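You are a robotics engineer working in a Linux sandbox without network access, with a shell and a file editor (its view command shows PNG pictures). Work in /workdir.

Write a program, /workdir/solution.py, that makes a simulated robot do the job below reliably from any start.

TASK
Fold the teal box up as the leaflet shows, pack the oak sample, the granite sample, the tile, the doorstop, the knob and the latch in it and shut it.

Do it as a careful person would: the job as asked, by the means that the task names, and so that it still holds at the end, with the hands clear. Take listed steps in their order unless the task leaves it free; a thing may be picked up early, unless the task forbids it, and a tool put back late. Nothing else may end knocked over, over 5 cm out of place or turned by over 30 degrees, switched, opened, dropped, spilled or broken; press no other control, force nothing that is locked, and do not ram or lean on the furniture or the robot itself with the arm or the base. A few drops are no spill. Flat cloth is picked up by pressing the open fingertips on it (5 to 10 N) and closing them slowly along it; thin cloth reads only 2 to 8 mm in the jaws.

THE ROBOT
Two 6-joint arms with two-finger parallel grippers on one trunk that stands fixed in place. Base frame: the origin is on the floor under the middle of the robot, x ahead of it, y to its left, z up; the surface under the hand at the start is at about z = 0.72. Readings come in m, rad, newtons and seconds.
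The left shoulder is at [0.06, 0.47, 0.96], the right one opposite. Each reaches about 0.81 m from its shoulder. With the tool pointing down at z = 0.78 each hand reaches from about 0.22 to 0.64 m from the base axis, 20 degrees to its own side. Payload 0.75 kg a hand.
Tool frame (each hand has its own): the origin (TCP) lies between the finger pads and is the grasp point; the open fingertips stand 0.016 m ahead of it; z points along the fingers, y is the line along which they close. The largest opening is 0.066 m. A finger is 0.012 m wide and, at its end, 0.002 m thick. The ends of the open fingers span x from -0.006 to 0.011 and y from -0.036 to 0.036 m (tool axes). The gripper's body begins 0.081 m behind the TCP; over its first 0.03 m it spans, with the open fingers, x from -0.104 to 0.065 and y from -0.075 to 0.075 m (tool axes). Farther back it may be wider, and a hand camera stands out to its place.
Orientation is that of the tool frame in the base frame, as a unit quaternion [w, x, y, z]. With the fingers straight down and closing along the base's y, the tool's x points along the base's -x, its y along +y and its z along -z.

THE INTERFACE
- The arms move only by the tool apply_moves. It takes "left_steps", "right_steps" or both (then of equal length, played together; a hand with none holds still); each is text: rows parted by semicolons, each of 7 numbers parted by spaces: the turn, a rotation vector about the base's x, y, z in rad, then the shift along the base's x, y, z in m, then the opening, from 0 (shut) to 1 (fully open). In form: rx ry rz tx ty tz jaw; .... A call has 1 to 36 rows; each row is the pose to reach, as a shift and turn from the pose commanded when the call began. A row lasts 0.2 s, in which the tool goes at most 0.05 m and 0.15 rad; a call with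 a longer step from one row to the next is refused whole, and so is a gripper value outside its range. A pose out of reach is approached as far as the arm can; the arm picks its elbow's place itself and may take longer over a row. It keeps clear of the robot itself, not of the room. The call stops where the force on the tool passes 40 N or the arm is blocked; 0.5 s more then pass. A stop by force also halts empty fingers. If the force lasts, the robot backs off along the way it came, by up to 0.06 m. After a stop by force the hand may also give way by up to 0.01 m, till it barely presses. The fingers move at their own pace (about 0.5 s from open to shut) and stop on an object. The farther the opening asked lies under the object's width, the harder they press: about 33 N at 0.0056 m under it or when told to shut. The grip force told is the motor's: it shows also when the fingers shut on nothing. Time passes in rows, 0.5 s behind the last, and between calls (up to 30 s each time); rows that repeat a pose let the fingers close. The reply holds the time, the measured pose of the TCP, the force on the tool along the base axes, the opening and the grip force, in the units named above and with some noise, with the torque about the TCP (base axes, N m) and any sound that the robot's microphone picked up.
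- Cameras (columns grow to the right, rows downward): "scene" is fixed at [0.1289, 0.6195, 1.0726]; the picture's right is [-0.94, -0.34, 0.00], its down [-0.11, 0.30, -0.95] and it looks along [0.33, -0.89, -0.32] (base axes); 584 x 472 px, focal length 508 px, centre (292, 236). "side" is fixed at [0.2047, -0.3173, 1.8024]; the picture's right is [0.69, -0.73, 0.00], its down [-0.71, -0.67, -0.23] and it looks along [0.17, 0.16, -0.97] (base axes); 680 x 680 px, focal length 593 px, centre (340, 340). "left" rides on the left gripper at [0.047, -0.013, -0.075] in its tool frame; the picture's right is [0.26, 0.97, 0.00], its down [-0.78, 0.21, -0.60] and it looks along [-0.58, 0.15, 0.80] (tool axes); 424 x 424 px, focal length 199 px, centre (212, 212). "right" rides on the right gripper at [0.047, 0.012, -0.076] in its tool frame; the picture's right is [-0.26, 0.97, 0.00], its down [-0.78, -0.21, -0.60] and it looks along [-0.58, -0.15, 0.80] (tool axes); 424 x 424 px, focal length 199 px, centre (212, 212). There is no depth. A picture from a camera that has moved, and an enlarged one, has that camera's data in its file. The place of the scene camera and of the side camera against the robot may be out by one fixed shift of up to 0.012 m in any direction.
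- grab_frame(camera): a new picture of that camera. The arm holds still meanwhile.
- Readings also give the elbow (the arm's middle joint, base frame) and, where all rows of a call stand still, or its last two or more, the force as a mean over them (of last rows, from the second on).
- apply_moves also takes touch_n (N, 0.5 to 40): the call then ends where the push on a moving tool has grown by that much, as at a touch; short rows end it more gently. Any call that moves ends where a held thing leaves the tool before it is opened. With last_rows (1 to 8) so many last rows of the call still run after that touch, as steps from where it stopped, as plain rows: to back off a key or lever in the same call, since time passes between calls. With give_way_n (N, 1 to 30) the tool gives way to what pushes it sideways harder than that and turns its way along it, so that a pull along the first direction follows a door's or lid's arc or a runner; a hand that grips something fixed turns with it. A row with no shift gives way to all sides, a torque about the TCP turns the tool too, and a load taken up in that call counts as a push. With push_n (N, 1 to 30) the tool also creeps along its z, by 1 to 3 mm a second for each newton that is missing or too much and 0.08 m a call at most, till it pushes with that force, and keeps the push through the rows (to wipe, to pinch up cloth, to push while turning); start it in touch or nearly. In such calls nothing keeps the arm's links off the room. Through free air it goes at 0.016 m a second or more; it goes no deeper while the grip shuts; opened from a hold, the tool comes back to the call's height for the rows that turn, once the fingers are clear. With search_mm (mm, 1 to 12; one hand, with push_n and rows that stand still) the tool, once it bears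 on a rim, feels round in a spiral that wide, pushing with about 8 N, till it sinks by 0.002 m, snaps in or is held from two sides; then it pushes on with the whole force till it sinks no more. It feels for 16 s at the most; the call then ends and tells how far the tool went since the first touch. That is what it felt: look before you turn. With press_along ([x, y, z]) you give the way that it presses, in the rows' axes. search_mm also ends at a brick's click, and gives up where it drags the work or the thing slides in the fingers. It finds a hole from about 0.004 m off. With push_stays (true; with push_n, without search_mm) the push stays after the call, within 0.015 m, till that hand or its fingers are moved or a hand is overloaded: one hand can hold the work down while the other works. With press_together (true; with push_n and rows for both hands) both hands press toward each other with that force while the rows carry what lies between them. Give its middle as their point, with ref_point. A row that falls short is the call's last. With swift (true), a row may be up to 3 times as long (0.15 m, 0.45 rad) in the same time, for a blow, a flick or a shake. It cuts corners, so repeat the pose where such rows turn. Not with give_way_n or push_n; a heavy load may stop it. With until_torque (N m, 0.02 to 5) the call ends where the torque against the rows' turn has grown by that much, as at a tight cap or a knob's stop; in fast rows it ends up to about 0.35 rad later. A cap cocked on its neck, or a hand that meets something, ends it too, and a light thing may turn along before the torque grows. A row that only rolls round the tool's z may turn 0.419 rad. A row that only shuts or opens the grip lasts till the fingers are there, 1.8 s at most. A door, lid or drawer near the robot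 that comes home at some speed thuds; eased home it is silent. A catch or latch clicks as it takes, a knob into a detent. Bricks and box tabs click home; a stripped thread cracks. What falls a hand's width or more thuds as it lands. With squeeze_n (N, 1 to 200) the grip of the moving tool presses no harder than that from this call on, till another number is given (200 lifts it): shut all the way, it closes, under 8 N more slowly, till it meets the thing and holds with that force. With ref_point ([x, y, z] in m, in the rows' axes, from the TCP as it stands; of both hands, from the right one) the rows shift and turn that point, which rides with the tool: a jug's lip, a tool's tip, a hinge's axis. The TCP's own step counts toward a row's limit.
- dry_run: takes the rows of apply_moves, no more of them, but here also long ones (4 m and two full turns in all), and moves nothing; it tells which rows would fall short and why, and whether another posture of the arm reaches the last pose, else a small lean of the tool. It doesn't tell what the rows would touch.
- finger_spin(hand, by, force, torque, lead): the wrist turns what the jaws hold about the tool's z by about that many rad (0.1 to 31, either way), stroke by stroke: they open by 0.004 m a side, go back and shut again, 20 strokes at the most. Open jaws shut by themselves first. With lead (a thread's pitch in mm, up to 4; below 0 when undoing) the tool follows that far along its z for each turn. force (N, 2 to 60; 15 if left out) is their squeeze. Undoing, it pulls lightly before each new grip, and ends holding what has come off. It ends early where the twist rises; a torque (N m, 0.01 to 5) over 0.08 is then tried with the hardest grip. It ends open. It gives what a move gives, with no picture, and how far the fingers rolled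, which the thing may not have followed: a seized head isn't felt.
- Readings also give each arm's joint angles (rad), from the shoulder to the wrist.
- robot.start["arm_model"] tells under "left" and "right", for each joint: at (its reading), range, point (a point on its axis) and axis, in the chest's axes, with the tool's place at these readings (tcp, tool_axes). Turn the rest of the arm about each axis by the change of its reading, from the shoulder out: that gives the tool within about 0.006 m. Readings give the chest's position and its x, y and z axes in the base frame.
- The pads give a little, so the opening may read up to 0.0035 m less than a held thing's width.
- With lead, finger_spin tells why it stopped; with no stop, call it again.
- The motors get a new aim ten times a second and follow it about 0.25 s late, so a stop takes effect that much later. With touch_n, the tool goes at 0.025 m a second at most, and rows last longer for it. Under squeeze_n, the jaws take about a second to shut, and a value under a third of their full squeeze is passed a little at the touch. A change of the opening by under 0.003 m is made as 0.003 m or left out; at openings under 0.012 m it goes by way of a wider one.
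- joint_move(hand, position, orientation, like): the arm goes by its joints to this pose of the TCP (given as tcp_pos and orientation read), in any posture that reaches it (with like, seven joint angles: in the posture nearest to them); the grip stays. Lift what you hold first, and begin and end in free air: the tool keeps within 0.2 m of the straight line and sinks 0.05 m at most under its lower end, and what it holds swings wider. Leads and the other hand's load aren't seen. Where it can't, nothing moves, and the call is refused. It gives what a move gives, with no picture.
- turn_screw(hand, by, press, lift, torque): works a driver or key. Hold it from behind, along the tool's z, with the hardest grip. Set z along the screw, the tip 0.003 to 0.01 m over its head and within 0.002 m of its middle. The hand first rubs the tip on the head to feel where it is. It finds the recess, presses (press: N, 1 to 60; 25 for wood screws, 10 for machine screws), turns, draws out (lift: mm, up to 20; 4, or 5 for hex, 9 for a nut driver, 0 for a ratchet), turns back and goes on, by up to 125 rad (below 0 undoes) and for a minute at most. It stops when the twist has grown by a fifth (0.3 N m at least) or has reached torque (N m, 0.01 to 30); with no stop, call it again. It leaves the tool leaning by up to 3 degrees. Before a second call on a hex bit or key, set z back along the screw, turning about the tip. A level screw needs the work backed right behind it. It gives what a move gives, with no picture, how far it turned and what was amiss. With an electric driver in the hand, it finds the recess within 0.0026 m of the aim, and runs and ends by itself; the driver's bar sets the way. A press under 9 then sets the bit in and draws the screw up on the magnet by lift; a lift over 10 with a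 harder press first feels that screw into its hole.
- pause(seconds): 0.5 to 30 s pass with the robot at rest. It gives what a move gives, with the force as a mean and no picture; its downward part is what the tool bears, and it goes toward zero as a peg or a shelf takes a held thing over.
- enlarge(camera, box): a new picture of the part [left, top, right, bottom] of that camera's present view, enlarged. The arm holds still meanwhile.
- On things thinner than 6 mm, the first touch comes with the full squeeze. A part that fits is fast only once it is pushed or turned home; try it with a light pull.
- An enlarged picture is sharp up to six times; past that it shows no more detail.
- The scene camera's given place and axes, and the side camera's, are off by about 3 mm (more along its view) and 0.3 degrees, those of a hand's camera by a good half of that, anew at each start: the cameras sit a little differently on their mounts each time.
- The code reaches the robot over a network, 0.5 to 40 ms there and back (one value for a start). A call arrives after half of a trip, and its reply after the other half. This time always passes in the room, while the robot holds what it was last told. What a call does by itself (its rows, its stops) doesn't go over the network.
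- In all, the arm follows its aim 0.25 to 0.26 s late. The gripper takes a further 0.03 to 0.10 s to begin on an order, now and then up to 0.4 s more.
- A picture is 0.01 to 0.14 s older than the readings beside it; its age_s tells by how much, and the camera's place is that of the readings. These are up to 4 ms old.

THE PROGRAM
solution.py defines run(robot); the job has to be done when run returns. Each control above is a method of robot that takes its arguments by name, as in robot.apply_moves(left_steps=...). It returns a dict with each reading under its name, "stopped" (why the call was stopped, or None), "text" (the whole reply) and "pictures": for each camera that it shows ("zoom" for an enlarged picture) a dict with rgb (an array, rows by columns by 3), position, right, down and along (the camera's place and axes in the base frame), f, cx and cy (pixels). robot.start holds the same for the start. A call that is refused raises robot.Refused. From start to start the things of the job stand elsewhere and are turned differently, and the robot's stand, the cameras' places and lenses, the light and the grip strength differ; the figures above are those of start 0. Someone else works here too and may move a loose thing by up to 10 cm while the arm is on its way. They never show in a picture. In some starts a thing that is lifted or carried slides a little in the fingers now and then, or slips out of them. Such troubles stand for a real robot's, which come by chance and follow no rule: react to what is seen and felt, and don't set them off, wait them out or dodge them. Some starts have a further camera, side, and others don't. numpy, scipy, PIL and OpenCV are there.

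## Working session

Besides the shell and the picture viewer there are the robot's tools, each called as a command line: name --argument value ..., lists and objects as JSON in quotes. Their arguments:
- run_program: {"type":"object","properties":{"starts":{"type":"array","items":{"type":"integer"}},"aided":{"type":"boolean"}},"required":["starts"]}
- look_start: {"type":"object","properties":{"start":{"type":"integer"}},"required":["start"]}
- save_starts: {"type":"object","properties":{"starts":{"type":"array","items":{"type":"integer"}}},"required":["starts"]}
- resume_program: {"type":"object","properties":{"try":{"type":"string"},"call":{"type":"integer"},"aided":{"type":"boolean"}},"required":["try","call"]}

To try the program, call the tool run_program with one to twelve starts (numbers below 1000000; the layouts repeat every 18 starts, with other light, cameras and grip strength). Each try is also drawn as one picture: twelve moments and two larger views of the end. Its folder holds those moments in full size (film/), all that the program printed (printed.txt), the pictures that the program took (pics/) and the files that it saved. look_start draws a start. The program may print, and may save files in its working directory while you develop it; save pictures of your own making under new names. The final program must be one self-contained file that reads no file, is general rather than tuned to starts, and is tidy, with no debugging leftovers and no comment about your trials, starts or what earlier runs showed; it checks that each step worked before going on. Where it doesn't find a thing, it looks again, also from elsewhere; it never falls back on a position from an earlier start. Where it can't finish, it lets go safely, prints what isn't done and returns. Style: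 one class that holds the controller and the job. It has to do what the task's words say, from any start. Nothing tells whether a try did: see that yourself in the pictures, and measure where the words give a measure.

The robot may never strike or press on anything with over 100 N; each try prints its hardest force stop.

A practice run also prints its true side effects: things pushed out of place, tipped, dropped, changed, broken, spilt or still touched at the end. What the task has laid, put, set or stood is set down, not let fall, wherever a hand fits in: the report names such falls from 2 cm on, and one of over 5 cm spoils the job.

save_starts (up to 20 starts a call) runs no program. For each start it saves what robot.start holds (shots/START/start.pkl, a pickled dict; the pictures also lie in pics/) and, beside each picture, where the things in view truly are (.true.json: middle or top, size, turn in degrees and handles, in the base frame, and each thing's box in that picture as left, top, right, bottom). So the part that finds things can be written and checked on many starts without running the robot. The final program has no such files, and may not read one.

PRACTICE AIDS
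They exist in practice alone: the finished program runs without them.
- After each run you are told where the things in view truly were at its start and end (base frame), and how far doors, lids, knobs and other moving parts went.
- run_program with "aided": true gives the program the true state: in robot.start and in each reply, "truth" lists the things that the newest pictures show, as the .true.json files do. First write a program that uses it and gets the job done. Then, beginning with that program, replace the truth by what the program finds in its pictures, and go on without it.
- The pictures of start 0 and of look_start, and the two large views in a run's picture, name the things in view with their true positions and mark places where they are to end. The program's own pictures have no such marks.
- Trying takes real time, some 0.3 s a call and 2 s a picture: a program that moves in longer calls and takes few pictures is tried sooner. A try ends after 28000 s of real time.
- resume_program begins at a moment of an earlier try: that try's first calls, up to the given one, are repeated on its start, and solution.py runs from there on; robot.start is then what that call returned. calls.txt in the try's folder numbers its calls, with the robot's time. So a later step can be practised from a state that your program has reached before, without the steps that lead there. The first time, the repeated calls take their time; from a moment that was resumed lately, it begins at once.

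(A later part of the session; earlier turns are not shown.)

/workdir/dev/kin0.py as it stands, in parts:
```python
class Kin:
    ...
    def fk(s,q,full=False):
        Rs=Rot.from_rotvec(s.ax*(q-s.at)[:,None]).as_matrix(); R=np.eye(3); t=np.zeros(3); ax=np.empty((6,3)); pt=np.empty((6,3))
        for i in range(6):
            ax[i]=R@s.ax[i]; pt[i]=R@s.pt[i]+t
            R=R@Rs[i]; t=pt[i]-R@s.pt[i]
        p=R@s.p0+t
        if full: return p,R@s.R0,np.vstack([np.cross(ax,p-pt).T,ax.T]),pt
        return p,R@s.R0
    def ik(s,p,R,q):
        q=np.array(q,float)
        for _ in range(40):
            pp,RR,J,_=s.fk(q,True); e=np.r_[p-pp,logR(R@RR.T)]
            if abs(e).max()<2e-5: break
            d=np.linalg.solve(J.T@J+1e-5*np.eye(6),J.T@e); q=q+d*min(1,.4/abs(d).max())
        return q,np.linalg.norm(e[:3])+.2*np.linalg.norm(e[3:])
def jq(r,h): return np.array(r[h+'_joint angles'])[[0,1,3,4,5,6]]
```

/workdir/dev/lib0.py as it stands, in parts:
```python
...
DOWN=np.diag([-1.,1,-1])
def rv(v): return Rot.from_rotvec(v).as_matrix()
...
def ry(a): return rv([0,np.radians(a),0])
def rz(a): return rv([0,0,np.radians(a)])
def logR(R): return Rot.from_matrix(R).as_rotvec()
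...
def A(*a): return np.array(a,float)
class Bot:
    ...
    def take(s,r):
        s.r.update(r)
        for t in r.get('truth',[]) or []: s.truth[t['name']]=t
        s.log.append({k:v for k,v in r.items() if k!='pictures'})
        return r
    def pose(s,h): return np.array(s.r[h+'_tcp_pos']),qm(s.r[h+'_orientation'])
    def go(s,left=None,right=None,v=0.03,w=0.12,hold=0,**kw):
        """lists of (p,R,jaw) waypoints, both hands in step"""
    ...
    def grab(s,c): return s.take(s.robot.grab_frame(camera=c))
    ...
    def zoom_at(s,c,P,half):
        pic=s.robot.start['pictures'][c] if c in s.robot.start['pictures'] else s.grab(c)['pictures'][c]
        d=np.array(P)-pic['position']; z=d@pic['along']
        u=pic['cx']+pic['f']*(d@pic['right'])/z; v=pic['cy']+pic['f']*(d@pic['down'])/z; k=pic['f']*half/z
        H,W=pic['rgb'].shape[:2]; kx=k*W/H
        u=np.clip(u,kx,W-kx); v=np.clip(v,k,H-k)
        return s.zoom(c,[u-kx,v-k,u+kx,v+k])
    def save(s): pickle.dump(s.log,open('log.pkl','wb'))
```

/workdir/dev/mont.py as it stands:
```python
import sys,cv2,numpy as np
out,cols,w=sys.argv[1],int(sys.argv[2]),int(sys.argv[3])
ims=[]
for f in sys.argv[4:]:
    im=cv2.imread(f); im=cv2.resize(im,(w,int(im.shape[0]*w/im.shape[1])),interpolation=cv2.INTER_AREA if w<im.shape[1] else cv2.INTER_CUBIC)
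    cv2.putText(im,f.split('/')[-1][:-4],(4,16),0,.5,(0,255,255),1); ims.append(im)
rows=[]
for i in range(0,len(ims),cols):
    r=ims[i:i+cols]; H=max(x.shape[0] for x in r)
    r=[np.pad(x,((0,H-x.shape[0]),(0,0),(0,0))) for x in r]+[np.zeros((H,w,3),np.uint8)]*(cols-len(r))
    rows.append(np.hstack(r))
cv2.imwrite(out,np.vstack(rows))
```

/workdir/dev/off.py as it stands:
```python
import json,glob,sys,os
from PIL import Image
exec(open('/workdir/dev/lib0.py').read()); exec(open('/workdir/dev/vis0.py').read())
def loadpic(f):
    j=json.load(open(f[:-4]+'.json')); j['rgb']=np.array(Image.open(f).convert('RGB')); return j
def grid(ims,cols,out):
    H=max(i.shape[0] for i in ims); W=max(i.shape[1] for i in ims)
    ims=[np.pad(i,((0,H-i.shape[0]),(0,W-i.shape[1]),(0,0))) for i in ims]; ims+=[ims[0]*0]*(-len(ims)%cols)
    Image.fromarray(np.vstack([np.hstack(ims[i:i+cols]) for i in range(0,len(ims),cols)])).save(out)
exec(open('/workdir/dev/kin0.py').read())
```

run_program --starts '[8]' --aided true

```text
start 8: the program ran to its end; ended at 51 s after 53 calls; force stops 0; side effects: none; picture: runs/006_start8/film.png
truly, at the start (base frame, m): teal box middle [0.367, -0.185, 0.721], turned 153.0 degrees; oak sample middle [0.264, 0.211, 0.729], turned -100.0 degrees; teal box inside top [0.366, -0.186, 0.723], turned 153.0 degrees; granite sample middle [0.286, 0.102, 0.729], turned 27.0 degrees; tile middle [0.423, 0.148, 0.729], turned 83.0 degrees; doorstop middle [0.483, 0.235, 0.731], turned -178.0 degrees; knob middle [0.409, 0.263, 0.731], turned 176.0 degrees; latch middle [0.546, 0.055, 0.73], turned -29.0 degrees; teal box right front ear middle [0.316, -0.016, 0.721], turned to -0.0 degrees (shut 90.0, open 0.0); teal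 box front wall middle [0.424, -0.072, 0.721], turned to -0.0 degrees (shut 90.0, open 0.0); teal box right side middle [0.259, -0.13, 0.721], turned to 0.0 degrees (shut 90.0, open 0.0); teal box wall top middle [0.436, -0.047, 0.721], turned to -0.0 degrees (shut 90.0, open 0.0); teal box inner wall middle [0.449, -0.023, 0.721], turned to 0.0 degrees (shut 90.0, open 0.0); teal box left front ear middle [0.532, -0.126, 0.721], turned to -0.0 degrees (shut 90.0, open 0.0); teal box left side middle [0.475, -0.239, 0.721], turned to 0.0 degrees (shut 90.0, open 0.0); teal box right back ear middle [0.202, -0.242, 0.721], turned to 0.0 degrees (shut 90.0, open 0.0)
truly, at the end (base frame, m): teal box middle [0.367, -0.185, 0.721], turned 153.0 degrees; oak sample middle [0.264, 0.211, 0.729], turned -100.0 degrees; teal box inside top [0.366, -0.186, 0.723], turned 153.0 degrees; granite sample middle [0.286, 0.102, 0.729], turned 27.0 degrees; tile middle [0.423, 0.148, 0.729], turned 83.0 degrees; doorstop middle [0.483, 0.235, 0.731], turned -178.0 degrees; knob middle [0.409, 0.263, 0.731], turned 176.0 degrees; latch middle [0.546, 0.055, 0.73], turned -29.0 degrees; teal box front wall middle [0.424, -0.072, 0.721], turned to -0.0 degrees (shut 90.0, open 0.0); teal box wall top middle [0.436, -0.047, 0.721], turned to -0.0 degrees (shut 90.0, open 0.0); teal box inner wall middle [0.449, -0.023, 0.721], turned to 0.0 degrees (shut 90.0, open 0.0); teal box right front ear middle [0.316, -0.016, 0.721], turned to -0.0 degrees (shut 90.0, open 0.0); teal box left front ear middle [0.532, -0.126, 0.721], turned to -0.0 degrees (shut 90.0, open 0.0); teal box right side middle [0.259, -0.13, 0.721], turned to 0.0 degrees (shut 90.0, open 0.0); teal box left side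 middle [0.475, -0.239, 0.721], turned to 0.0 degrees (shut 90.0, open 0.0); teal box back wall middle [0.31, -0.297, 0.721], turned to -0.0 degrees (shut 90.0, open 0.0)
truly, parts that move: teal box right front ear turns from 90 (shut) to 0 (open) degrees: -0 at the start, -0 to -0 on the way, -0 at the end; teal box front wall turns from 90 (shut) to 0 (open) degrees: -0 at the start, -0 to -0 on the way, -0 at the end; teal box right side turns from 90 (shut) to 0 (open) degrees: 0 at the start, 0 to 0 on the way, 0 at the end; teal box wall top turns from 90 (shut) to 0 (open) degrees: -0 at the start, -0 to -0 on the way, -0 at the end; teal box inner wall turns from 90 (shut) to 0 (open) degrees: 0 at the start, 0 to 0 on the way, 0 at the end; teal box left front ear turns from 90 (shut) to 0 (open) degrees: -0 at the start, -0 to -0 on the way, -0 at the end; teal box left side turns from 90 (shut) to 0 (open) degrees: 0 at the start, 0 to 0 on the way, 0 at the end; teal box right back ear turns from 90 (shut) to 0 (open) degrees: 0 at the start, 0 to 0 on the way, 0 at the end
1.2, -0.4, -0.1]
[0.    0.    0.002] 31.8 err [ 0.5  0.7 -1.2] [ 0.4  0.1 -0.1] qc-q [ -5.  11. -26.  10.  19.  -5.] F [-1.4, -1.3, 0.8]
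[0.    0.    0.002] 32.5 err [ 0.1  0.2 -3.2] [ 0.2  0.2 -0.1] qc-q [ -5.   7. -26.  10.  21.  -5.] F [0.7, 0.5, -0.9]
[0.    0.    0.002] 33.3 err [-0.1 -0.  -5. ] [ 0.3  0.3 -0.1] qc-q [ -5.   4. -29.  10.  23.  -5.] F [1.5, 1.7, -1.5]
[0.002 0.    0.   ] 34.0 err [-2.  -1.2 -4.8] [-0.   0.5 -0.1] qc-q [ -6.   9. -35.  10.  21.  -6.] F [-3.8, -3.2, 0.0]
[0.002 0.    0.   ] 34.7 err [-1.4 -1.4 -3.1] [ 0.2  0.3 -0.2] qc-q [ -5.  14. -38.  10.  23.  -6.] F [-4.0, -4.1, -0.3]
[0.002 0.    0.   ] 35.4 err [-0.3  0.7  1. ] [ 0.5  0.1 -0.1] qc-q [ -6.  18. -32.  10.  19.  -7.] F [-4.8, -5.7, 0.3]
[0.002 0.    0.   ] 36.2 err [-0.6  0.5  1.1] [ 0.5  0.1 -0.1] qc-q [ -5.  21. -36.  10.  22.  -6.] F [-6.3, -5.7, 1.6]
[-0.002  0.     0.   ] 36.9 err [1.9 0.6 1.2] [ 0.5  0.1 -0.2] qc-q [ -2.  14. -23.  10.  16.  -4.] F [-2.6, -2.1, -0.3]
[-0.002  0.     0.   ] 37.6 err [2.7 1.1 1.1] [ 0.5  0.1 -0.1] qc-q [ -1.   9. -13.  10.  11.  -1.] F [2.7, 3.7, 1.3]
[-0.002  0.     0.   ] 38.3 err [ 2.8 -0.2 -1.8] [ 0.3  0.3 -0.1] qc-q [ -1.   4. -15.  10.  13.  -1.] F [3.2, 3.7, 0.2]
[-0.002  0.     0.   ] 39.1 err [ 1.7 -0.9 -4.8] [-0.   0.5 -0.1] qc-q [ -1.   1. -19.  10.  13.  -1.] F [4.9, 5.3, -1.4]
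[0.    0.002 0.   ] 39.8 err [ 0.7 -2.1 -5.1] [0.  0.6 0. ] qc-q [ -0.   6. -29.  10.  18.  -0.] F [1.4, 1.0, -1.4]
[0.    0.002 0.   ] 40.7 err [ 0.1 -3.5 -4.6] [ 0.   0.6 -0.1] qc-q [  0.  11. -38.  10.  23.   0.] F [-2.4, -3.5, -1.9]
[0.    0.002 0.   ] 41.4 err [ 0.2 -2.3 -2. ] [0.3 0.3 0. ] qc-q [ -0.  15. -40.  10.  24.  -0.] F [-4.4, -5.4, -0.4]
[0.    0.002 0.   ] 42.2 err [ 1.4 -1.9  1.9] [ 0.3  0.3 -0.4] qc-q [  0.  18. -31.  10.  13.  -7.] F [-4.5, -5.8, 0.4]
[ 0.    -0.002  0.   ] 42.9 err [1.  0.4 1.7] [ 0.3  0.3 -0.4] qc-q [ -2.  13. -21.  10.   8.  -9.] F [-0.6, 0.5, 1.2]
[ 0.    -0.002  0.   ] 43.6 err [ 0.2  1.5 -0.1] [ 0.2  0.4 -0.4] qc-q [ -5.   7. -17.  10.   6. -12.] F [3.1, 3.0, 1.3]
[ 0.    -0.002  0.   ] 44.4 err [ 0.2  1.5 -1.4] [ 0.1  0.4 -0.5] qc-q [ -5.   2. -11.  10.   4. -12.] F [4.1, 4.0, 0.2]
[ 0.    -0.002  0.   ] 45.1 err [-0.3  0.6 -4.8] [-0.1  0.6 -0.5] qc-q [ -5.  -3. -13.  10.   6. -13.] F [3.9, 4.5, 0.0]
[f] t=47.4 l: p=[0.33   0.2508 1.0001] e=[0.  0.8 0.1] er=[-0.7  0.5  0.5] F=[-4.3, 3.1, -2.0] w=0.0659
[f] t=51.0 l: p=[0.3304 0.2508 1.0005] e=[0.4 0.8 0.5] er=[0.7 1.7 0.7] F=[-4.3, 3.4, -1.6] w=0.0659
```

```bash
cd /workdir; head -29 runs/006_start8/printed.txt; cd runs/006_start8/pics; python3 ../../../dev/mont.py /workdir/v/a.png 2 700 *zoom.png; cat *zoom.json
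```

```text
go 2.6 err [ 0.5 -1.5  9. ] [ 0.6  0.8 -0.2] qc-q [ 11.  24.  -2. -23. -19.  25.] F [0.7, 1.0, 1.3]
pause 4.1 err [ 0.4 -1.7  8.2] [ 0.6  0.8 -0.2] qc-q [ 11.  24.  -6. -23. -15.  25.] F [0.2, 1.6, 2.3]
pause 5.6 err [ 0.2 -1.9  7.9] [ 0.6  0.8 -0.2] qc-q [ 11.  24.  -6. -23. -15.  25.] F [0.2, 0.8, 1.4]
fix 6.3 err [-2.4 -0.9 -0.4] [-0.1  0.1  0.3] qc-q [  8.  25. -14. -27. -13.  33.] F [-1.0, -1.4, 2.4]
fix 7.1 err [-1.1 -1.4 -2.3] [-0.2  0.3  0.1] qc-q [  9.  22. -19. -30. -10.  34.] F [-1.6, -4.9, 0.3]
fix 7.8 err [-0.5 -0.9 -1.8] [-0.2  0.3  0. ] qc-q [ 10.  17. -18. -34.  -9.  40.] F [-2.0, -3.0, -0.7]
fix 8.5 err [ 0.5 -0.9 -1.8] [-0.3  0.1 -0.5] qc-q [ 11.  12. -17. -32.  -9.  31.] F [-2.1, -2.5, 0.6]
go 10.7 err [-6.1 -2.4  1.7] [0.3 1.7 0.5] qc-q [  5.  19. -16. -47.   3.  52.] F [-3.2, -3.6, 2.6]
pause 12.2 err [-5.2 -2.4  2.2] [0.2 1.5 0.5] qc-q [  5.  17. -14. -43.   3.  52.] F [-3.6, -3.2, 3.1]
pause 13.7 err [-5.  -2.1  2.3] [0.4 1.5 0.5] qc-q [  5.  17. -12. -43.   3.  52.] F [-3.2, -3.3, 2.2]
fix 14.4 err [ 1.3 -0.3  0.5] [ 0.2  0.3 -0.1] qc-q [ 10.  20. -11. -53.   5.  62.] F [-3.7, -4.1, 1.4]
fix 15.2 err [2. 3. 2.] [ 0.4 -0.9 -0.1] qc-q [  5.  20.  -6. -40.   5.  42.] F [-0.5, -0.9, 0.6]
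fix 15.9 err [0.5 1.2 1. ] [-0.  -0.1  0.1] qc-q [  4.  18.  -1. -39.   4.  44.] F [-0.9, 0.1, 1.1]
fix 16.6 err [-0.2 -0.3 -0.1] [-0.2  0.   0. ] qc-q [  2.  18.  -0. -40.   1.  44.] F [0.7, 0.2, 1.3]
go 19.9 err [-2.4 -3.5  1.1] [-0.7 -0.3  0.4] qc-q [ -3.  15. -25.  13.   6.  -1.] F [-5.1, -5.8, 1.3]
pause 21.5 err [-2.5 -3.   0.7] [-0.6 -0.3  0.4] qc-q [ -3.  11. -21.  11.   6.  -1.] F [-4.3, -5.1, 1.1]
pause 23.0 err [-2.6 -3.1  0.7] [-0.6 -0.3  0.4] qc-q [ -3.  11. -21.  11.   6.  -1.] F [-3.7, -4.1, 1.2]
fix 23.8 err [-1.6  0.6 -0.4] [-0.  -0.1  0.1] qc-q [ -7.  15. -28.  15.  10.  -5.] F [-5.1, -5.6, 0.2]
fix 24.6 err [ 0.6 -0.  -0.2] [-0.  -0.1 -0.1] qc-q [ -8.  15. -29.  17.  14.  -8.] F [-5.6, -5.7, 0.6]
fix 25.3 err [ 0.7 -0.  -0.2] [-0.  -0.1 -0.1] qc-q [ -7.  14. -28.  19.  14. -10.] F [-2.0, -3.2, 1.2]
fix 26.0 err [-0.2  0.8 -0.1] [ 0.2  0.2 -0.1] qc-q [ -7.  13. -26.  12.  15.  -6.] F [-0.7, -0.1, 1.0]
[ 0.     0.    -0.002] 26.7 err [0.6 1.2 1.9] [ 0.5  0.1 -0.1] qc-q [ -5.  16. -25.  12.  14.  -6.] F [1.4, 0.9, 1.5]
[ 0.     0.    -0.002] 27.5 err [0.9 1.4 3.8] [ 0.6 -0.  -0.1] qc-q [ -5.  20. -25.  12.  14.  -6.] F [0.8, 1.2, 1.9]
[ 0.     0.    -0.002] 28.2 err [1.3 2.  5.2] [ 0.7 -0.2 -0.1] qc-q [ -5.  23. -25.  12.  15.  -6.] F [1.2, 1.0, 1.1]
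[ 0.     0.    -0.002] 28.9 err [1.4 2.  5.3] [ 0.8 -0.2 -0.1] qc-q [ -5.  24. -25.  12.  14.  -5.] F [0.2, 0.0, 1.1]
[ 0.     0.    -0.002] 29.6 err [1.5 1.9 5. ] [ 0.7 -0.2 -0.2] qc-q [ -5.  21. -25.  12.  16.  -5.] F [0.3, 0.2, 1.5]
[0.    0.    0.002] 30.4 err [1.4 1.8 2.8] [ 0.7 -0.2 -0.2] qc-q [ -5.  18. -25.  10.  20.  -5.] F [-0.8, -0.2, 1.4]
[0.    0.    0.002] 31.1 err [1.3 1.7 0.7] [ 0.7 -0.2 -0.2] qc-q [ -5.  14. -27.  10.  22.  -5.] F [-1.2, -0.4, -0.1]
[0.    0.    0.002] 31.8 err [ 0.5  0.7 -1.2] [ 0.4  0.1 -0.1] qc-q [ -5.  11. -26.  10.  19.  -5.] F [-1.4, -1.3, 0.8]
{"position": [0.062, 0.6921, 1.1951], "right": [-0.9028, -0.4302, 0.0], "down": [-0.198, 0.4155, -0.8878], "along": [0.3819, -0.8014, -0.4603], "f": 1820.5, "cx": 471.7, "cy": 584.2, "age_s": 0.063}{"position": [0.062, 0.6921, 1.1951], "right": [-0.9028, -0.4302, 0.0], "down": [-0.198, 0.4155, -0.8878], "along": [0.3819, -0.8014, -0.4603], "f": 903.7, "cx": 384.7, "cy": 328.9, "age_s": 0.093}{"position": [0.062, 0.6921, 1.1951], "right": [-0.9028, -0.4302, 0.0], "down": [-0.198, 0.4155, -0.8878], "along": [0.3819, -0.8014, -0.4603], "f": 1820.5, "cx": 471.7, "cy": 584.2, "age_s": 0.061}{"position": [0.062, 0.6921, 1.1951], "right": [-0.9028, -0.4302, 0.0], "down": [-0.198, 0.4155, -0.8878], "along": [0.3819, -0.8014, -0.4603], "f": 903.7, "cx": 384.7, "cy": 328.9, "age_s": 0.101}
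```

View /workdir/v/a.png

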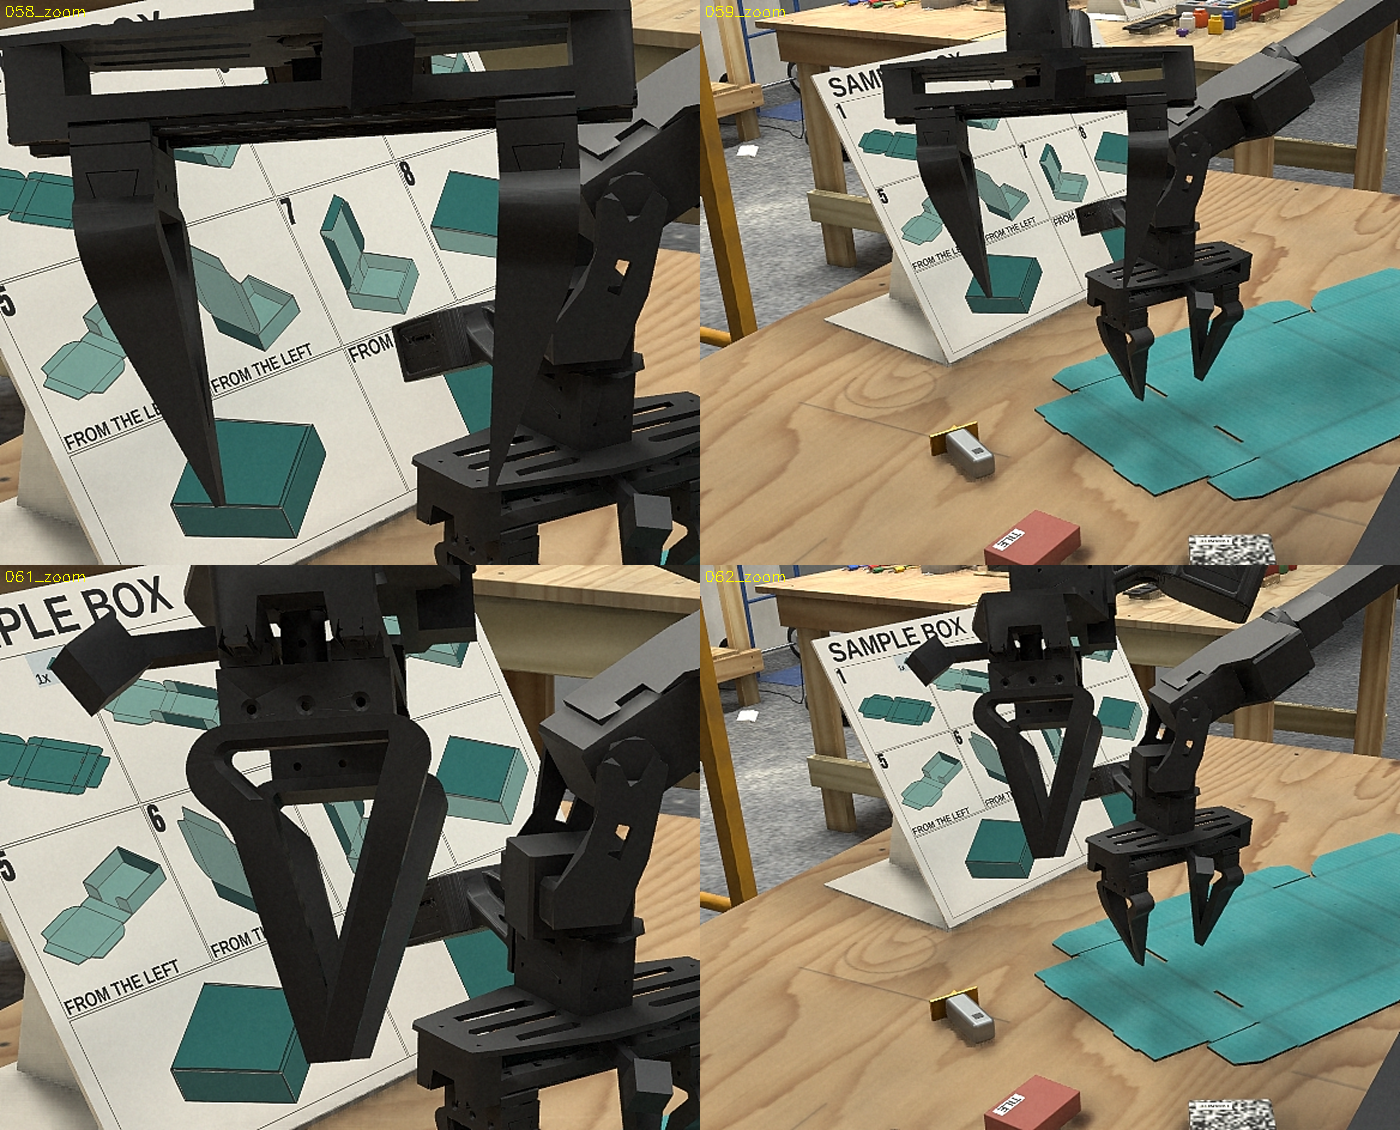

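```bash
cd /workdir
cd dev && cat > lib1.py <<'EOF'
TIPZ=0.016; W=0.0659
class Exp(Bot):
    def __init__(s,robot,dq=None):
        super().__init__(robot)
        s.K={h:Kin(robot.start,h) for h in('left','right')} if 'arm_model' in robot.start else None
        s.dq=dq or {h:np.zeros(6) for h in s.K}; s.off={h:(np.zeros(3),np.eye(3)) for h in s.K}; s.aim={}
    def setbox(s,x,y,yaw): s.B=rz(yaw); s.o=A(x,y,.72); s.box=(x,y,yaw)
    def err(s,h):
        q=jq(s.r,h); p0,R0=s.K[h].fk(q); p1,R1=s.K[h].fk(q+s.dq[h]); return p1-p0,R1@R0.T
    def true(s,h):
        p,R=s.pose(h); dp,dR=s.err(h); return s.B.T@(p+dp-s.o),s.B.T@dR@R
    def toread(s,h,p,R):
        p=s.o+s.B@p; R=s.B@R; q,_=s.K[h].ik(p,R,jq(s.r,h)); p0,R0=s.K[h].fk(q); p1,R1=s.K[h].fk(q-s.dq[h]); return p+p1-p0,R1@R0.T@R
    def mv(s,left=None,right=None,fix=0,**kw):
        """waypoints (p,R,width) in the box frame"""
        way={h:([x] if isinstance(x,tuple) else x) for h,x in(('left',left),('right',right)) if x is not None}
        def conv(h,x):
            p,R=s.toread(h,x[0],x[1]); return (p+s.off[h][0],s.off[h][1]@R,min(1,max(0,x[2]/W)))
        r=s.go(**{h:[conv(h,x) for x in way[h]] for h in way},**kw)
        for h in way: s.aim[h]=way[h][-1]
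        for i in range(fix):
            todo={}
            for h in way:
                p,R=s.true(h); e=s.aim[h][0]-p; er=s.aim[h][1]@R.T
                if np.linalg.norm(e)>.001 or np.linalg.norm(logR(er))>.01:
                    s.off[h]=(s.off[h][0]+s.B@e*.9,s.B@rv(.9*logR(er))@s.B.T@s.off[h][1]); todo[h]=conv(h,s.aim[h])
            if not todo: break
            r=s.go(**todo)
        return r
    def tips(s,h):
        p,R=s.true(h); w=s.r[h+'_width']/2
        return np.array([p+R@A(.002,k*w,TIPZ) for k in(-1,1)])
    def rep(s,tag,hs=('right',),cam=None):
        if cam: s.grab(cam)
        o=f'[{tag}] '
        for h in hs: o+=f"{h[0]} tips {np.round(s.tips(h)*1e3,1).tolist()} F={np.round(s.B.T@s.r[h+'_force'],0)} g={s.r[h+'_grip_force']} "
        T=s.r.get('truth',[])
        o+=str({t['name'][9:]:t['now'] for t in T if 'now' in t and abs(t['now'])>.5})+str([(t['centre'],t['yaw'],t['tilt']) for t in T if t['name']=='teal box'])
        if 'sound' in s.r['text']: o+=' '+[l for l in s.r['text'].split('\n') if 'sound' in l][0]
        print(o)
def at(P,R,w,k=0,dz=0):
    """pose that puts fingertip k (-1,0,1) at P"""
    return (np.array(P,float)-R@A(.002,k*w/2,TIPZ+dz),R,w)
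DQ6={'right':A(10.5,8.8,-12.1,-26,4.3,-4.3)/1e3,'left':A(3.6,-11.2,11.2,-15.5,-13.9,-2.6)/1e3}
EOF
cat > e4.py <<'EOF'
def run(robot):
    b=Exp(robot,DQ6); b.setbox(.447,-.156,10)
    R0=rz(90)@DOWN   # tool y -> -X
    b.mv(right=at((-.086,0,.06),ry(-3)@R0,W,-1),fix=1)
    b.mv(right=at((-.086,0,.012),ry(-3)@R0,W,-1),fix=3); b.rep('above',cam='right')
    for z in(.006,.002,-.002,-.006,-.010):
        b.mv(right=at((-.086,0,z),ry(-3)@R0,W,-1)); b.rep(z)
    b.grab('right')
    for w,a in[(.060,-3),(.057,-3),(.057,2),(.057,7),(.057,12),(.054,17),(.054,22),(.054,27),(.051,32)]:
        b.mv(right=at((-.086,0,z),ry(a)@R0,w,-1),squeeze_n=8); b.rep((w,a),cam='right')
    b.mv(right=at((-.086,0,z),ry(a)@R0,W,-1),hold=2); b.rep('open',cam='right')
    b.take(robot.pause(seconds=5)); b.rep('wait',cam='right')
    b.save()
EOF
./mk lib0.py kin0.py lib1.py e4.py
```

```text
(no output)
```

run_program --starts '[6]' --aided true

```text
start 6: the program ran to its end; ended at 26 s after 35 calls; force stops 4, the hardest at 57 N; side effects: none; picture: runs/007_start6/film.png
truly, at the start (base frame, m): teal box middle [0.447, -0.156, 0.721], turned -170.0 degrees; oak sample middle [0.268, 0.173, 0.729], turned -67.0 degrees; teal box inside top [0.447, -0.158, 0.723], turned -170.0 degrees; granite sample middle [0.565, 0.218, 0.729], turned -100.0 degrees; tile middle [0.437, 0.289, 0.729], turned 39.0 degrees; doorstop middle [0.36, 0.123, 0.731], turned -65.0 degrees; knob middle [0.588, 0.107, 0.731], turned -72.0 degrees; latch middle [0.464, 0.148, 0.73], turned 172.0 degrees; teal box right front ear middle [0.306, -0.051, 0.721], turned to -0.0 degrees (shut 90.0, open 0.0); teal box right side middle [0.327, -0.177, 0.721], turned to 0.0 degrees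 (shut 90.0, open 0.0); teal box front wall middle [0.425, -0.032, 0.721], turned to -0.0 degrees (shut 90.0, open 0.0); teal box wall top middle [0.421, -0.004, 0.721], turned to -0.0 degrees (shut 90.0, open 0.0); teal box inner wall middle [0.416, 0.023, 0.721], turned to 0.0 degrees (shut 90.0, open 0.0); teal box right back ear middle [0.349, -0.301, 0.721], turned to 0.0 degrees (shut 90.0, open 0.0); teal box back wall middle [0.468, -0.281, 0.721], turned to -0.0 degrees (shut 90.0, open 0.0); teal box left front ear middle [0.544, -0.01, 0.721], turned to -0.0 degrees (shut 90.0, open 0.0)
truly, at the end (base frame, m): teal box middle [0.456, -0.152, 0.721], turned -172.0 degrees; oak sample middle [0.268, 0.173, 0.729], turned -67.0 degrees; teal box inside top [0.456, -0.154, 0.723], turned -172.0 degrees; granite sample middle [0.565, 0.218, 0.729], turned -100.0 degrees; tile middle [0.437, 0.289, 0.729], turned 39.0 degrees; doorstop middle [0.36, 0.123, 0.731], turned -65.0 degrees; knob middle [0.588, 0.107, 0.731], turned -72.0 degrees; latch middle [0.464, 0.148, 0.73], turned 172.0 degrees; teal box right side middle [0.336, -0.17, 0.722], turned to 0.1 degrees (shut 90.0, open 0.0); teal box right front ear middle [0.318, -0.044, 0.722], turned to 0.1 degrees (shut 90.0, open 0.0); teal box right back ear middle [0.355, -0.294, 0.722], turned to 0.1 degrees (shut 90.0, open 0.0); teal box front wall middle [0.438, -0.027, 0.722], turned to 0.1 degrees (shut 90.0, open 0.0); teal box back wall middle [0.475, -0.277, 0.722], turned to 0.0 degrees (shut 90.0, open 0.0); teal box wall top middle [0.434, 0.0, 0.722], turned to -0.0 degrees (shut 90.0, open 0.0); teal box inner wall middle [0.43, 0.027, 0.722], turned to -0.0 degrees (shut 90.0, open 0.0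); teal box left side middle [0.576, -0.135, 0.722], turned to 0.0 degrees (shut 90.0, open 0.0)
truly, parts that move: teal box right front ear turns from 90 (shut) to 0 (open) degrees: -0 at the start, -0 to 0.1 on the way, 0.1 at the end; teal box right side turns from 90 (shut) to 0 (open) degrees: 0 at the start, 0 to 0.1 on the way, 0.1 at the end; teal box front wall turns from 90 (shut) to 0 (open) degrees: -0 at the start, -0 to 0.1 on the way, 0.1 at the end; teal box wall top turns from 90 (shut) to 0 (open) degrees: -0 at the start, -0 to -0 on the way, -0 at the end; teal box inner wall turns from 90 (shut) to 0 (open) degrees: 0 at the start, 0 to 0 on the way, -0 at the end; teal box right back ear turns from 90 (shut) to 0 (open) degrees: 0 at the start, 0 to 0.1 on the way, 0.1 at the end; teal box back wall turns from 90 (shut) to 0 (open) degrees: -0 at the start, -0 to -0 on the way, 0 at the end; teal box left front ear turns from 90 (shut) to 0 (open) degrees: -0 at the start, -0 to -0 on the way, -0 at the end
 tips [[-87.5, -0.3, 2.4], [-153.3, -0.3, -1.0]] F=[-2. -2.  6.] g=0.1 {}[([0.447, -0.156, 0.721], -170.0, 0)]
[-0.002] r tips [[-87.3, -0.1, 2.3], [-153.2, -0.3, -1.1]] F=[-6. -5. 19.] g=0.1 {}[([0.447, -0.156, 0.721], -170.0, 0)]
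[-0.006] r tips [[-87.2, 0.1, 2.3], [-153.0, -0.4, -1.1]] F=[-8. -8. 28.] g=0.2 {}[([0.447, -0.156, 0.721], -170.0, 0)]
STOP stopped in row 1 (right hand): the force on the tool passed its limit at 42 N (the readings are from after the stop); the commanded pose is now the measured one
[-0.01] r tips [[-87.4, 0.5, 2.4], [-153.2, -0.3, -1.0]] F=[0. 0. 5.] g=0.1 {}[([0.447, -0.156, 0.721], -170.0, 0)]
STOP stopped in row 1 (right hand): the force on the tool passed its limit at 57 N (the readings are from after the stop); the commanded pose is now the measured one
[(0.06, -3)] r tips [[-90.8, 2.9, 3.1], [-151.1, -0.0, -0.8]] F=[-2. -1.  8.] g=1.8 {}[([0.447, -0.156, 0.721], -170.0, 0)]
STOP stopped in row 1 (right hand): the force on the tool passed its limit at 50 N (the readings are from after the stop); the commanded pose is now the measured one
[(0.057, -3)] r tips [[-91.3, 3.8, 2.9], [-149.1, 0.9, -0.9]] F=[-2.  0.  7.] g=2.0 {}[([0.447, -0.156, 0.721], -170.0, 0)]
[(0.057, 2)] r tips [[-82.2, 7.6, 2.0], [-138.1, 8.0, 0.5]] F=[-13.  -8.  29.] g=0.1 {}[([0.455, -0.153, 0.721], -172.0, 0)]
[(0.057, 7)] r tips [[-81.7, 7.7, 1.9], [-137.5, 8.3, 5.5]] F=[-12.  -7.  28.] g=0.1 {}[([0.455, -0.153, 0.721], -172.0, 0)]
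[(0.057, 12)] r tips [[-81.6, 7.9, 2.1], [-136.6, 8.8, 10.3]] F=[-12.  -7.  28.] g=0.0 {}[([0.455, -0.153, 0.721], -172.0, 0)]
[(0.054, 17)] r tips [[-81.6, 7.8, 2.0], [-135.1, 8.9, 15.3]] F=[-13.  -6.  29.] g=0.0 {}[([0.455, -0.153, 0.721], -172.0, 0)]
[(0.054, 22)] r tips [[-81.4, 8.0, 2.1], [-133.4, 9.1, 20.2]] F=[-12.  -7.  29.] g=0.0 {}[([0.455, -0.153, 0.721], -172.0, 0)]
[(0.054, 27)] r tips [[-81.5, 8.0, 1.9], [-131.4, 9.2, 24.4]] F=[-11.  -7.  29.] g=0.0 {}[([0.455, -0.153, 0.721], -172.0, 0)]
[(0.051, 32)] r tips [[-81.5, 8.0, 2.0], [-124.5, 8.9, 26.2]] F=[-10.  -5.  25.] g=0.0 {}[([0.455, -0.153, 0.721], -172.0, 0)]
STOP stopped in row 2 (right hand): the force on the tool passed its limit at 51 N (the readings are from after the stop); the commanded pose is now the measured one
[open] r tips [[-81.8, 8.3, 3.2], [-135.2, 9.7, 34.9]] F=[-3. -1.  1.] g=0.1 {}[([0.456, -0.152, 0.721], -172.0, 0)]
[wait] r tips [[-82.3, 8.8, 4.1], [-131.9, 10.1, 33.2]] F=[-2. -1.  1.] g=0.0 {}[([0.456, -0.152, 0.721], -172.0, 0)]
```

```bash
cd /workdir/dev && cat > e4.py <<'EOF'
def run(robot):
    b=Exp(robot,DQ6); b.setbox(.447,-.156,10)
    R0=rz(90)@DOWN   # tool y -> -X
    b.mv(right=at((-.085,0,.06),ry(-3)@R0,W,-1),fix=1)
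    b.mv(right=at((-.085,0,.012),ry(-3)@R0,W,-1),fix=3); b.rep('above',cam='right')
    for z in(.006,.002,-.001):
        b.mv(right=at((-.085,0,z),ry(-3)@R0,W,-1)); b.rep(z)
    p,R,_=b.aim['right']
    b.mv(right=(p,R,0.04),squeeze_n=6,hold=3); b.rep('shut')
    w=b.r['right_width']; P=A(-.085-(W-w)/2,0,z)
    for a in[0,4,8,12,17,22,27,32,37,42]:
        p,R,_=at(P,ry(a)@R0,w,-1)
        b.mv(right=(p,R,.04)); b.rep((w,a))
    b.grab('right'); b.zoom_at('scene',A(.36,-.15,.75),.1)
    b.mv(right=(p+A(0,0,.004),R,W),hold=2,squeeze_n=200); b.rep('open')
    b.mv(right=(p+A(0,0,.04),R,W),hold=2); b.rep('up',cam='right')
    b.take(robot.pause(seconds=5)); b.rep('wait')
    b.take(robot.pause(seconds=20)); b.rep('wait')
    b.save()
EOF
./mk lib0.py kin0.py lib1.py e4.py
```

```text
(no output)
```

run_program --starts '[6]' --aided true

```text
start 6: the program ran to its end; ended at 53 s after 28 calls; force stops 0; side effects: none; picture: runs/008_start6/film.png
truly, at the start (base frame, m): teal box middle [0.447, -0.156, 0.721], turned -170.0 degrees; oak sample middle [0.268, 0.173, 0.729], turned -67.0 degrees; teal box inside top [0.447, -0.158, 0.723], turned -170.0 degrees; granite sample middle [0.565, 0.218, 0.729], turned -100.0 degrees; tile middle [0.437, 0.289, 0.729], turned 39.0 degrees; doorstop middle [0.36, 0.123, 0.731], turned -65.0 degrees; knob middle [0.588, 0.107, 0.731], turned -72.0 degrees; latch middle [0.464, 0.148, 0.73], turned 172.0 degrees; teal box right front ear middle [0.306, -0.051, 0.721], turned to -0.0 degrees (shut 90.0, open 0.0); teal box right side middle [0.327, -0.177, 0.721], turned to 0.0 degrees (shut 90.0, open 0.0); teal box front wall middle [0.425, -0.032, 0.721], turned to -0.0 degrees (shut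 90.0, open 0.0); teal box wall top middle [0.421, -0.004, 0.721], turned to -0.0 degrees (shut 90.0, open 0.0); teal box inner wall middle [0.416, 0.023, 0.721], turned to 0.0 degrees (shut 90.0, open 0.0); teal box right back ear middle [0.349, -0.301, 0.721], turned to 0.0 degrees (shut 90.0, open 0.0); teal box back wall middle [0.468, -0.281, 0.721], turned to -0.0 degrees (shut 90.0, open 0.0); teal box left front ear middle [0.544, -0.01, 0.721], turned to -0.0 degrees (shut 90.0, open 0.0)
truly, at the end (base frame, m): teal box middle [0.449, -0.154, 0.722], turned -170.0 degrees; oak sample middle [0.268, 0.173, 0.729], turned -67.0 degrees; teal box inside top [0.449, -0.156, 0.723], turned -170.0 degrees; granite sample middle [0.565, 0.218, 0.729], turned -100.0 degrees; tile middle [0.437, 0.289, 0.729], turned 39.0 degrees; doorstop middle [0.36, 0.123, 0.731], turned -65.0 degrees; knob middle [0.588, 0.107, 0.731], turned -72.0 degrees; latch middle [0.464, 0.148, 0.73], turned 172.0 degrees; teal box right side middle [0.329, -0.175, 0.722], turned to 0.1 degrees (shut 90.0, open 0.0); teal box right back ear middle [0.351, -0.299, 0.722], turned to 0.1 degrees (shut 90.0, open 0.0); teal box right front ear middle [0.308, -0.049, 0.722], turned to 0.1 degrees (shut 90.0, open 0.0); teal box back wall middle [0.47, -0.279, 0.722], turned to 0.0 degrees (shut 90.0, open 0.0); teal box front wall middle [0.427, -0.03, 0.722], turned to 0.1 degrees (shut 90.0, open 0.0); teal box wall top middle [0.423, -0.002, 0.722], turned to 0.0 degrees (shut 90.0, open 0.0); teal box inner wall middle [0.418, 0.025, 0.722], turned to -0.0 degrees (shut 90.0, open 0.0); teal box left side middle [0.568, -0.134, 0.721], turned to -0.0 degrees (shut 90.0, open 0.0)
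truly, parts that move: teal box right front ear turns from 90 (shut) to 0 (open) degrees: -0 at the start, -0 to 0.1 on the way, 0.1 at the end; teal box right side turns from 90 (shut) to 0 (open) degrees: 0 at the start, 0 to 0.1 on the way, 0.1 at the end; teal box front wall turns from 90 (shut) to 0 (open) degrees: -0 at the start, -0 to 0.1 on the way, 0.1 at the end; teal box wall top turns from 90 (shut) to 0 (open) degrees: -0 at the start, -0 to -0 on the way, 0 at the end; teal box inner wall turns from 90 (shut) to 0 (open) degrees: 0 at the start, 0 to 0 on the way, -0 at the end; teal box right back ear turns from 90 (shut) to 0 (open) degrees: 0 at the start, 0 to 0.1 on the way, 0.1 at the end; teal box back wall turns from 90 (shut) to 0 (open) degrees: -0 at the start, -0 to -0 on the way, 0 at the end; teal box left front ear turns from 90 (shut) to 0 (open) degrees: -0 at the start, -0 to -0 on the way, -0 at the end
[above] r tips [[-85.1, 1.2, 10.8], [-150.9, 1.0, 7.3]] F=[1. 0. 2.] g=0.0 {}[([0.447, -0.156, 0.721], -170.0, 0)]
[0.006] r tips [[-86.4, 0.1, 5.6], [-152.2, 0.1, 2.3]] F=[-2. -1.  3.] g=0.0 {}[([0.447, -0.156, 0.721], -170.0, 0)]
[0.002] r tips [[-86.5, 0.3, 2.4], [-152.3, 0.3, -1.0]] F=[-2. -1.  5.] g=0.0 {}[([0.447, -0.156, 0.721], -170.0, 0)]
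[-0.001] r tips [[-86.4, 0.3, 2.3], [-152.2, 0.3, -1.1]] F=[-6. -4. 16.] g=0.1 {}[([0.447, -0.156, 0.721], -170.0, 0)]
[shut] r tips [[-90.8, 1.4, 1.9], [-150.9, 0.6, -1.1]] F=[-7. -6. 20.] g=3.9 {}[([0.446, -0.156, 0.722], -170.0, 0)]
[(0.0602, 0)] r tips [[-92.9, 1.8, 2.0], [-143.4, 1.8, 1.9]] F=[-5. -2. 16.] g=3.9 {}[([0.446, -0.156, 0.721], -170.0, 0)]
[(0.0602, 4)] r tips [[-95.2, 2.0, 2.0], [-137.3, 1.9, 4.3]] F=[-2. -2.  8.] g=0.1 {}[([0.446, -0.156, 0.721], -170.0, 0)]
[(0.0602, 8)] r tips [[-96.4, 2.1, 2.2], [-135.3, 2.1, 7.1]] F=[-2. -1.  6.] g=0.5 {}[([0.446, -0.156, 0.721], -170.0, 0)]
[(0.0602, 12)] r tips [[-97.5, 1.3, 2.3], [-135.6, 1.4, 9.9]] F=[-2. -1.  4.] g=0.4 {}[([0.445, -0.156, 0.721], -170.0, 0)]
[(0.0602, 17)] r tips [[-98.1, 1.0, 2.2], [-135.4, 1.1, 13.1]] F=[-2. -0.  4.] g=0.2 {}[([0.445, -0.156, 0.721], -170.0, 0)]
[(0.0602, 22)] r tips [[-97.9, 0.9, 2.3], [-134.1, 1.0, 16.6]] F=[-3. -2.  4.] g=0.0 {}[([0.445, -0.156, 0.721], -170.0, 0)]
[(0.0602, 27)] r tips [[-98.5, 0.4, 2.8], [-133.3, 0.6, 20.2]] F=[-4. -2.  3.] g=0.1 {}[([0.445, -0.156, 0.721], -170.0, 0)]
[(0.0602, 32)] r tips [[-98.6, 0.2, 2.8], [-131.7, 0.5, 23.3]] F=[-5. -3.  2.] g=0.0 {}[([0.445, -0.156, 0.721], -170.0, 0)]
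[(0.0602, 37)] r tips [[-98.1, 0.1, 3.0], [-129.3, 0.3, 26.3]] F=[-5. -3.  2.] g=0.0 {}[([0.445, -0.156, 0.722], -170.0, 0)]
[(0.0602, 42)] r tips [[-97.5, -0.3, 4.1], [-126.4, 0.0, 30.1]] F=[-6. -3.  2.] g=0.1 {}[([0.445, -0.156, 0.722], -170.0, 0)]
[open] r tips [[-91.6, 1.6, 2.4], [-138.5, 2.5, 46.4]] F=[-5. -1. 12.] g=0.2 {}[([0.448, -0.154, 0.721], -170.0, 0)]
[up] r tips [[-88.9, -0.8, 23.8], [-137.1, 0.1, 68.7]] F=[ 7.  4. -4.] g=0.0 {}[([0.449, -0.154, 0.722], -170.0, 0)]
[wait] r tips [[-89.2, -1.1, 24.6], [-137.3, -0.3, 69.7]] F=[ 5.  3. -3.] g=0.1 {}[([0.449, -0.154, 0.722], -170.0, 0)]
[wait] r tips [[-88.5, -1.5, 27.6], [-136.8, -0.6, 72.4]] F=[ 1.  1. -1.] g=0.1 {}[([0.449, -0.154, 0.722], -170.0, 0)]
```

```bash
cd /workdir/dev && cat > e4.py <<'EOF'
def run(robot):
    b=Exp(robot,DQ6); b.setbox(.447,-.156,10)
    R0=rz(90)@DOWN   # tool y -> -X
    b.mv(right=at((-.083,0,.06),ry(-2.5)@R0,W,-1),fix=1)
    b.mv(right=at((-.083,0,.012),ry(-2.5)@R0,W,-1),fix=3); b.rep('above',cam='right')
    for z in(.006,.002,.000):
        b.mv(right=at((-.083,0,z),ry(-2.5)@R0,W,-1)); b.rep(z)
    for w,a in[(.062,-2.5),(.058,-2),(.055,-1),(.055,0),(.055,1),(.055,2),(.055,4),(.055,7),(.052,10),(.052,15),(.052,20),(.052,25),(.049,30),(.049,35)]:
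        p,R,_=at((-.083,0,z),ry(a)@R0,w+.003,-1)
        b.mv(right=(p,R,w)); b.rep((w,a))
    b.grab('right'); b.zoom_at('scene',A(.36,-.15,.75),.1)
    b.mv(right=(p+A(0,0,.004),R,W),hold=2,squeeze_n=200); b.rep('open')
    b.mv(right=(p+A(0,0,.04),R,W),hold=2); b.rep('up',cam='right')
    b.take(robot.pause(seconds=5)); b.rep('wait')
    b.save()
EOF
./mk lib0.py kin0.py lib1.py e4.py
```

```text
(no output)
```

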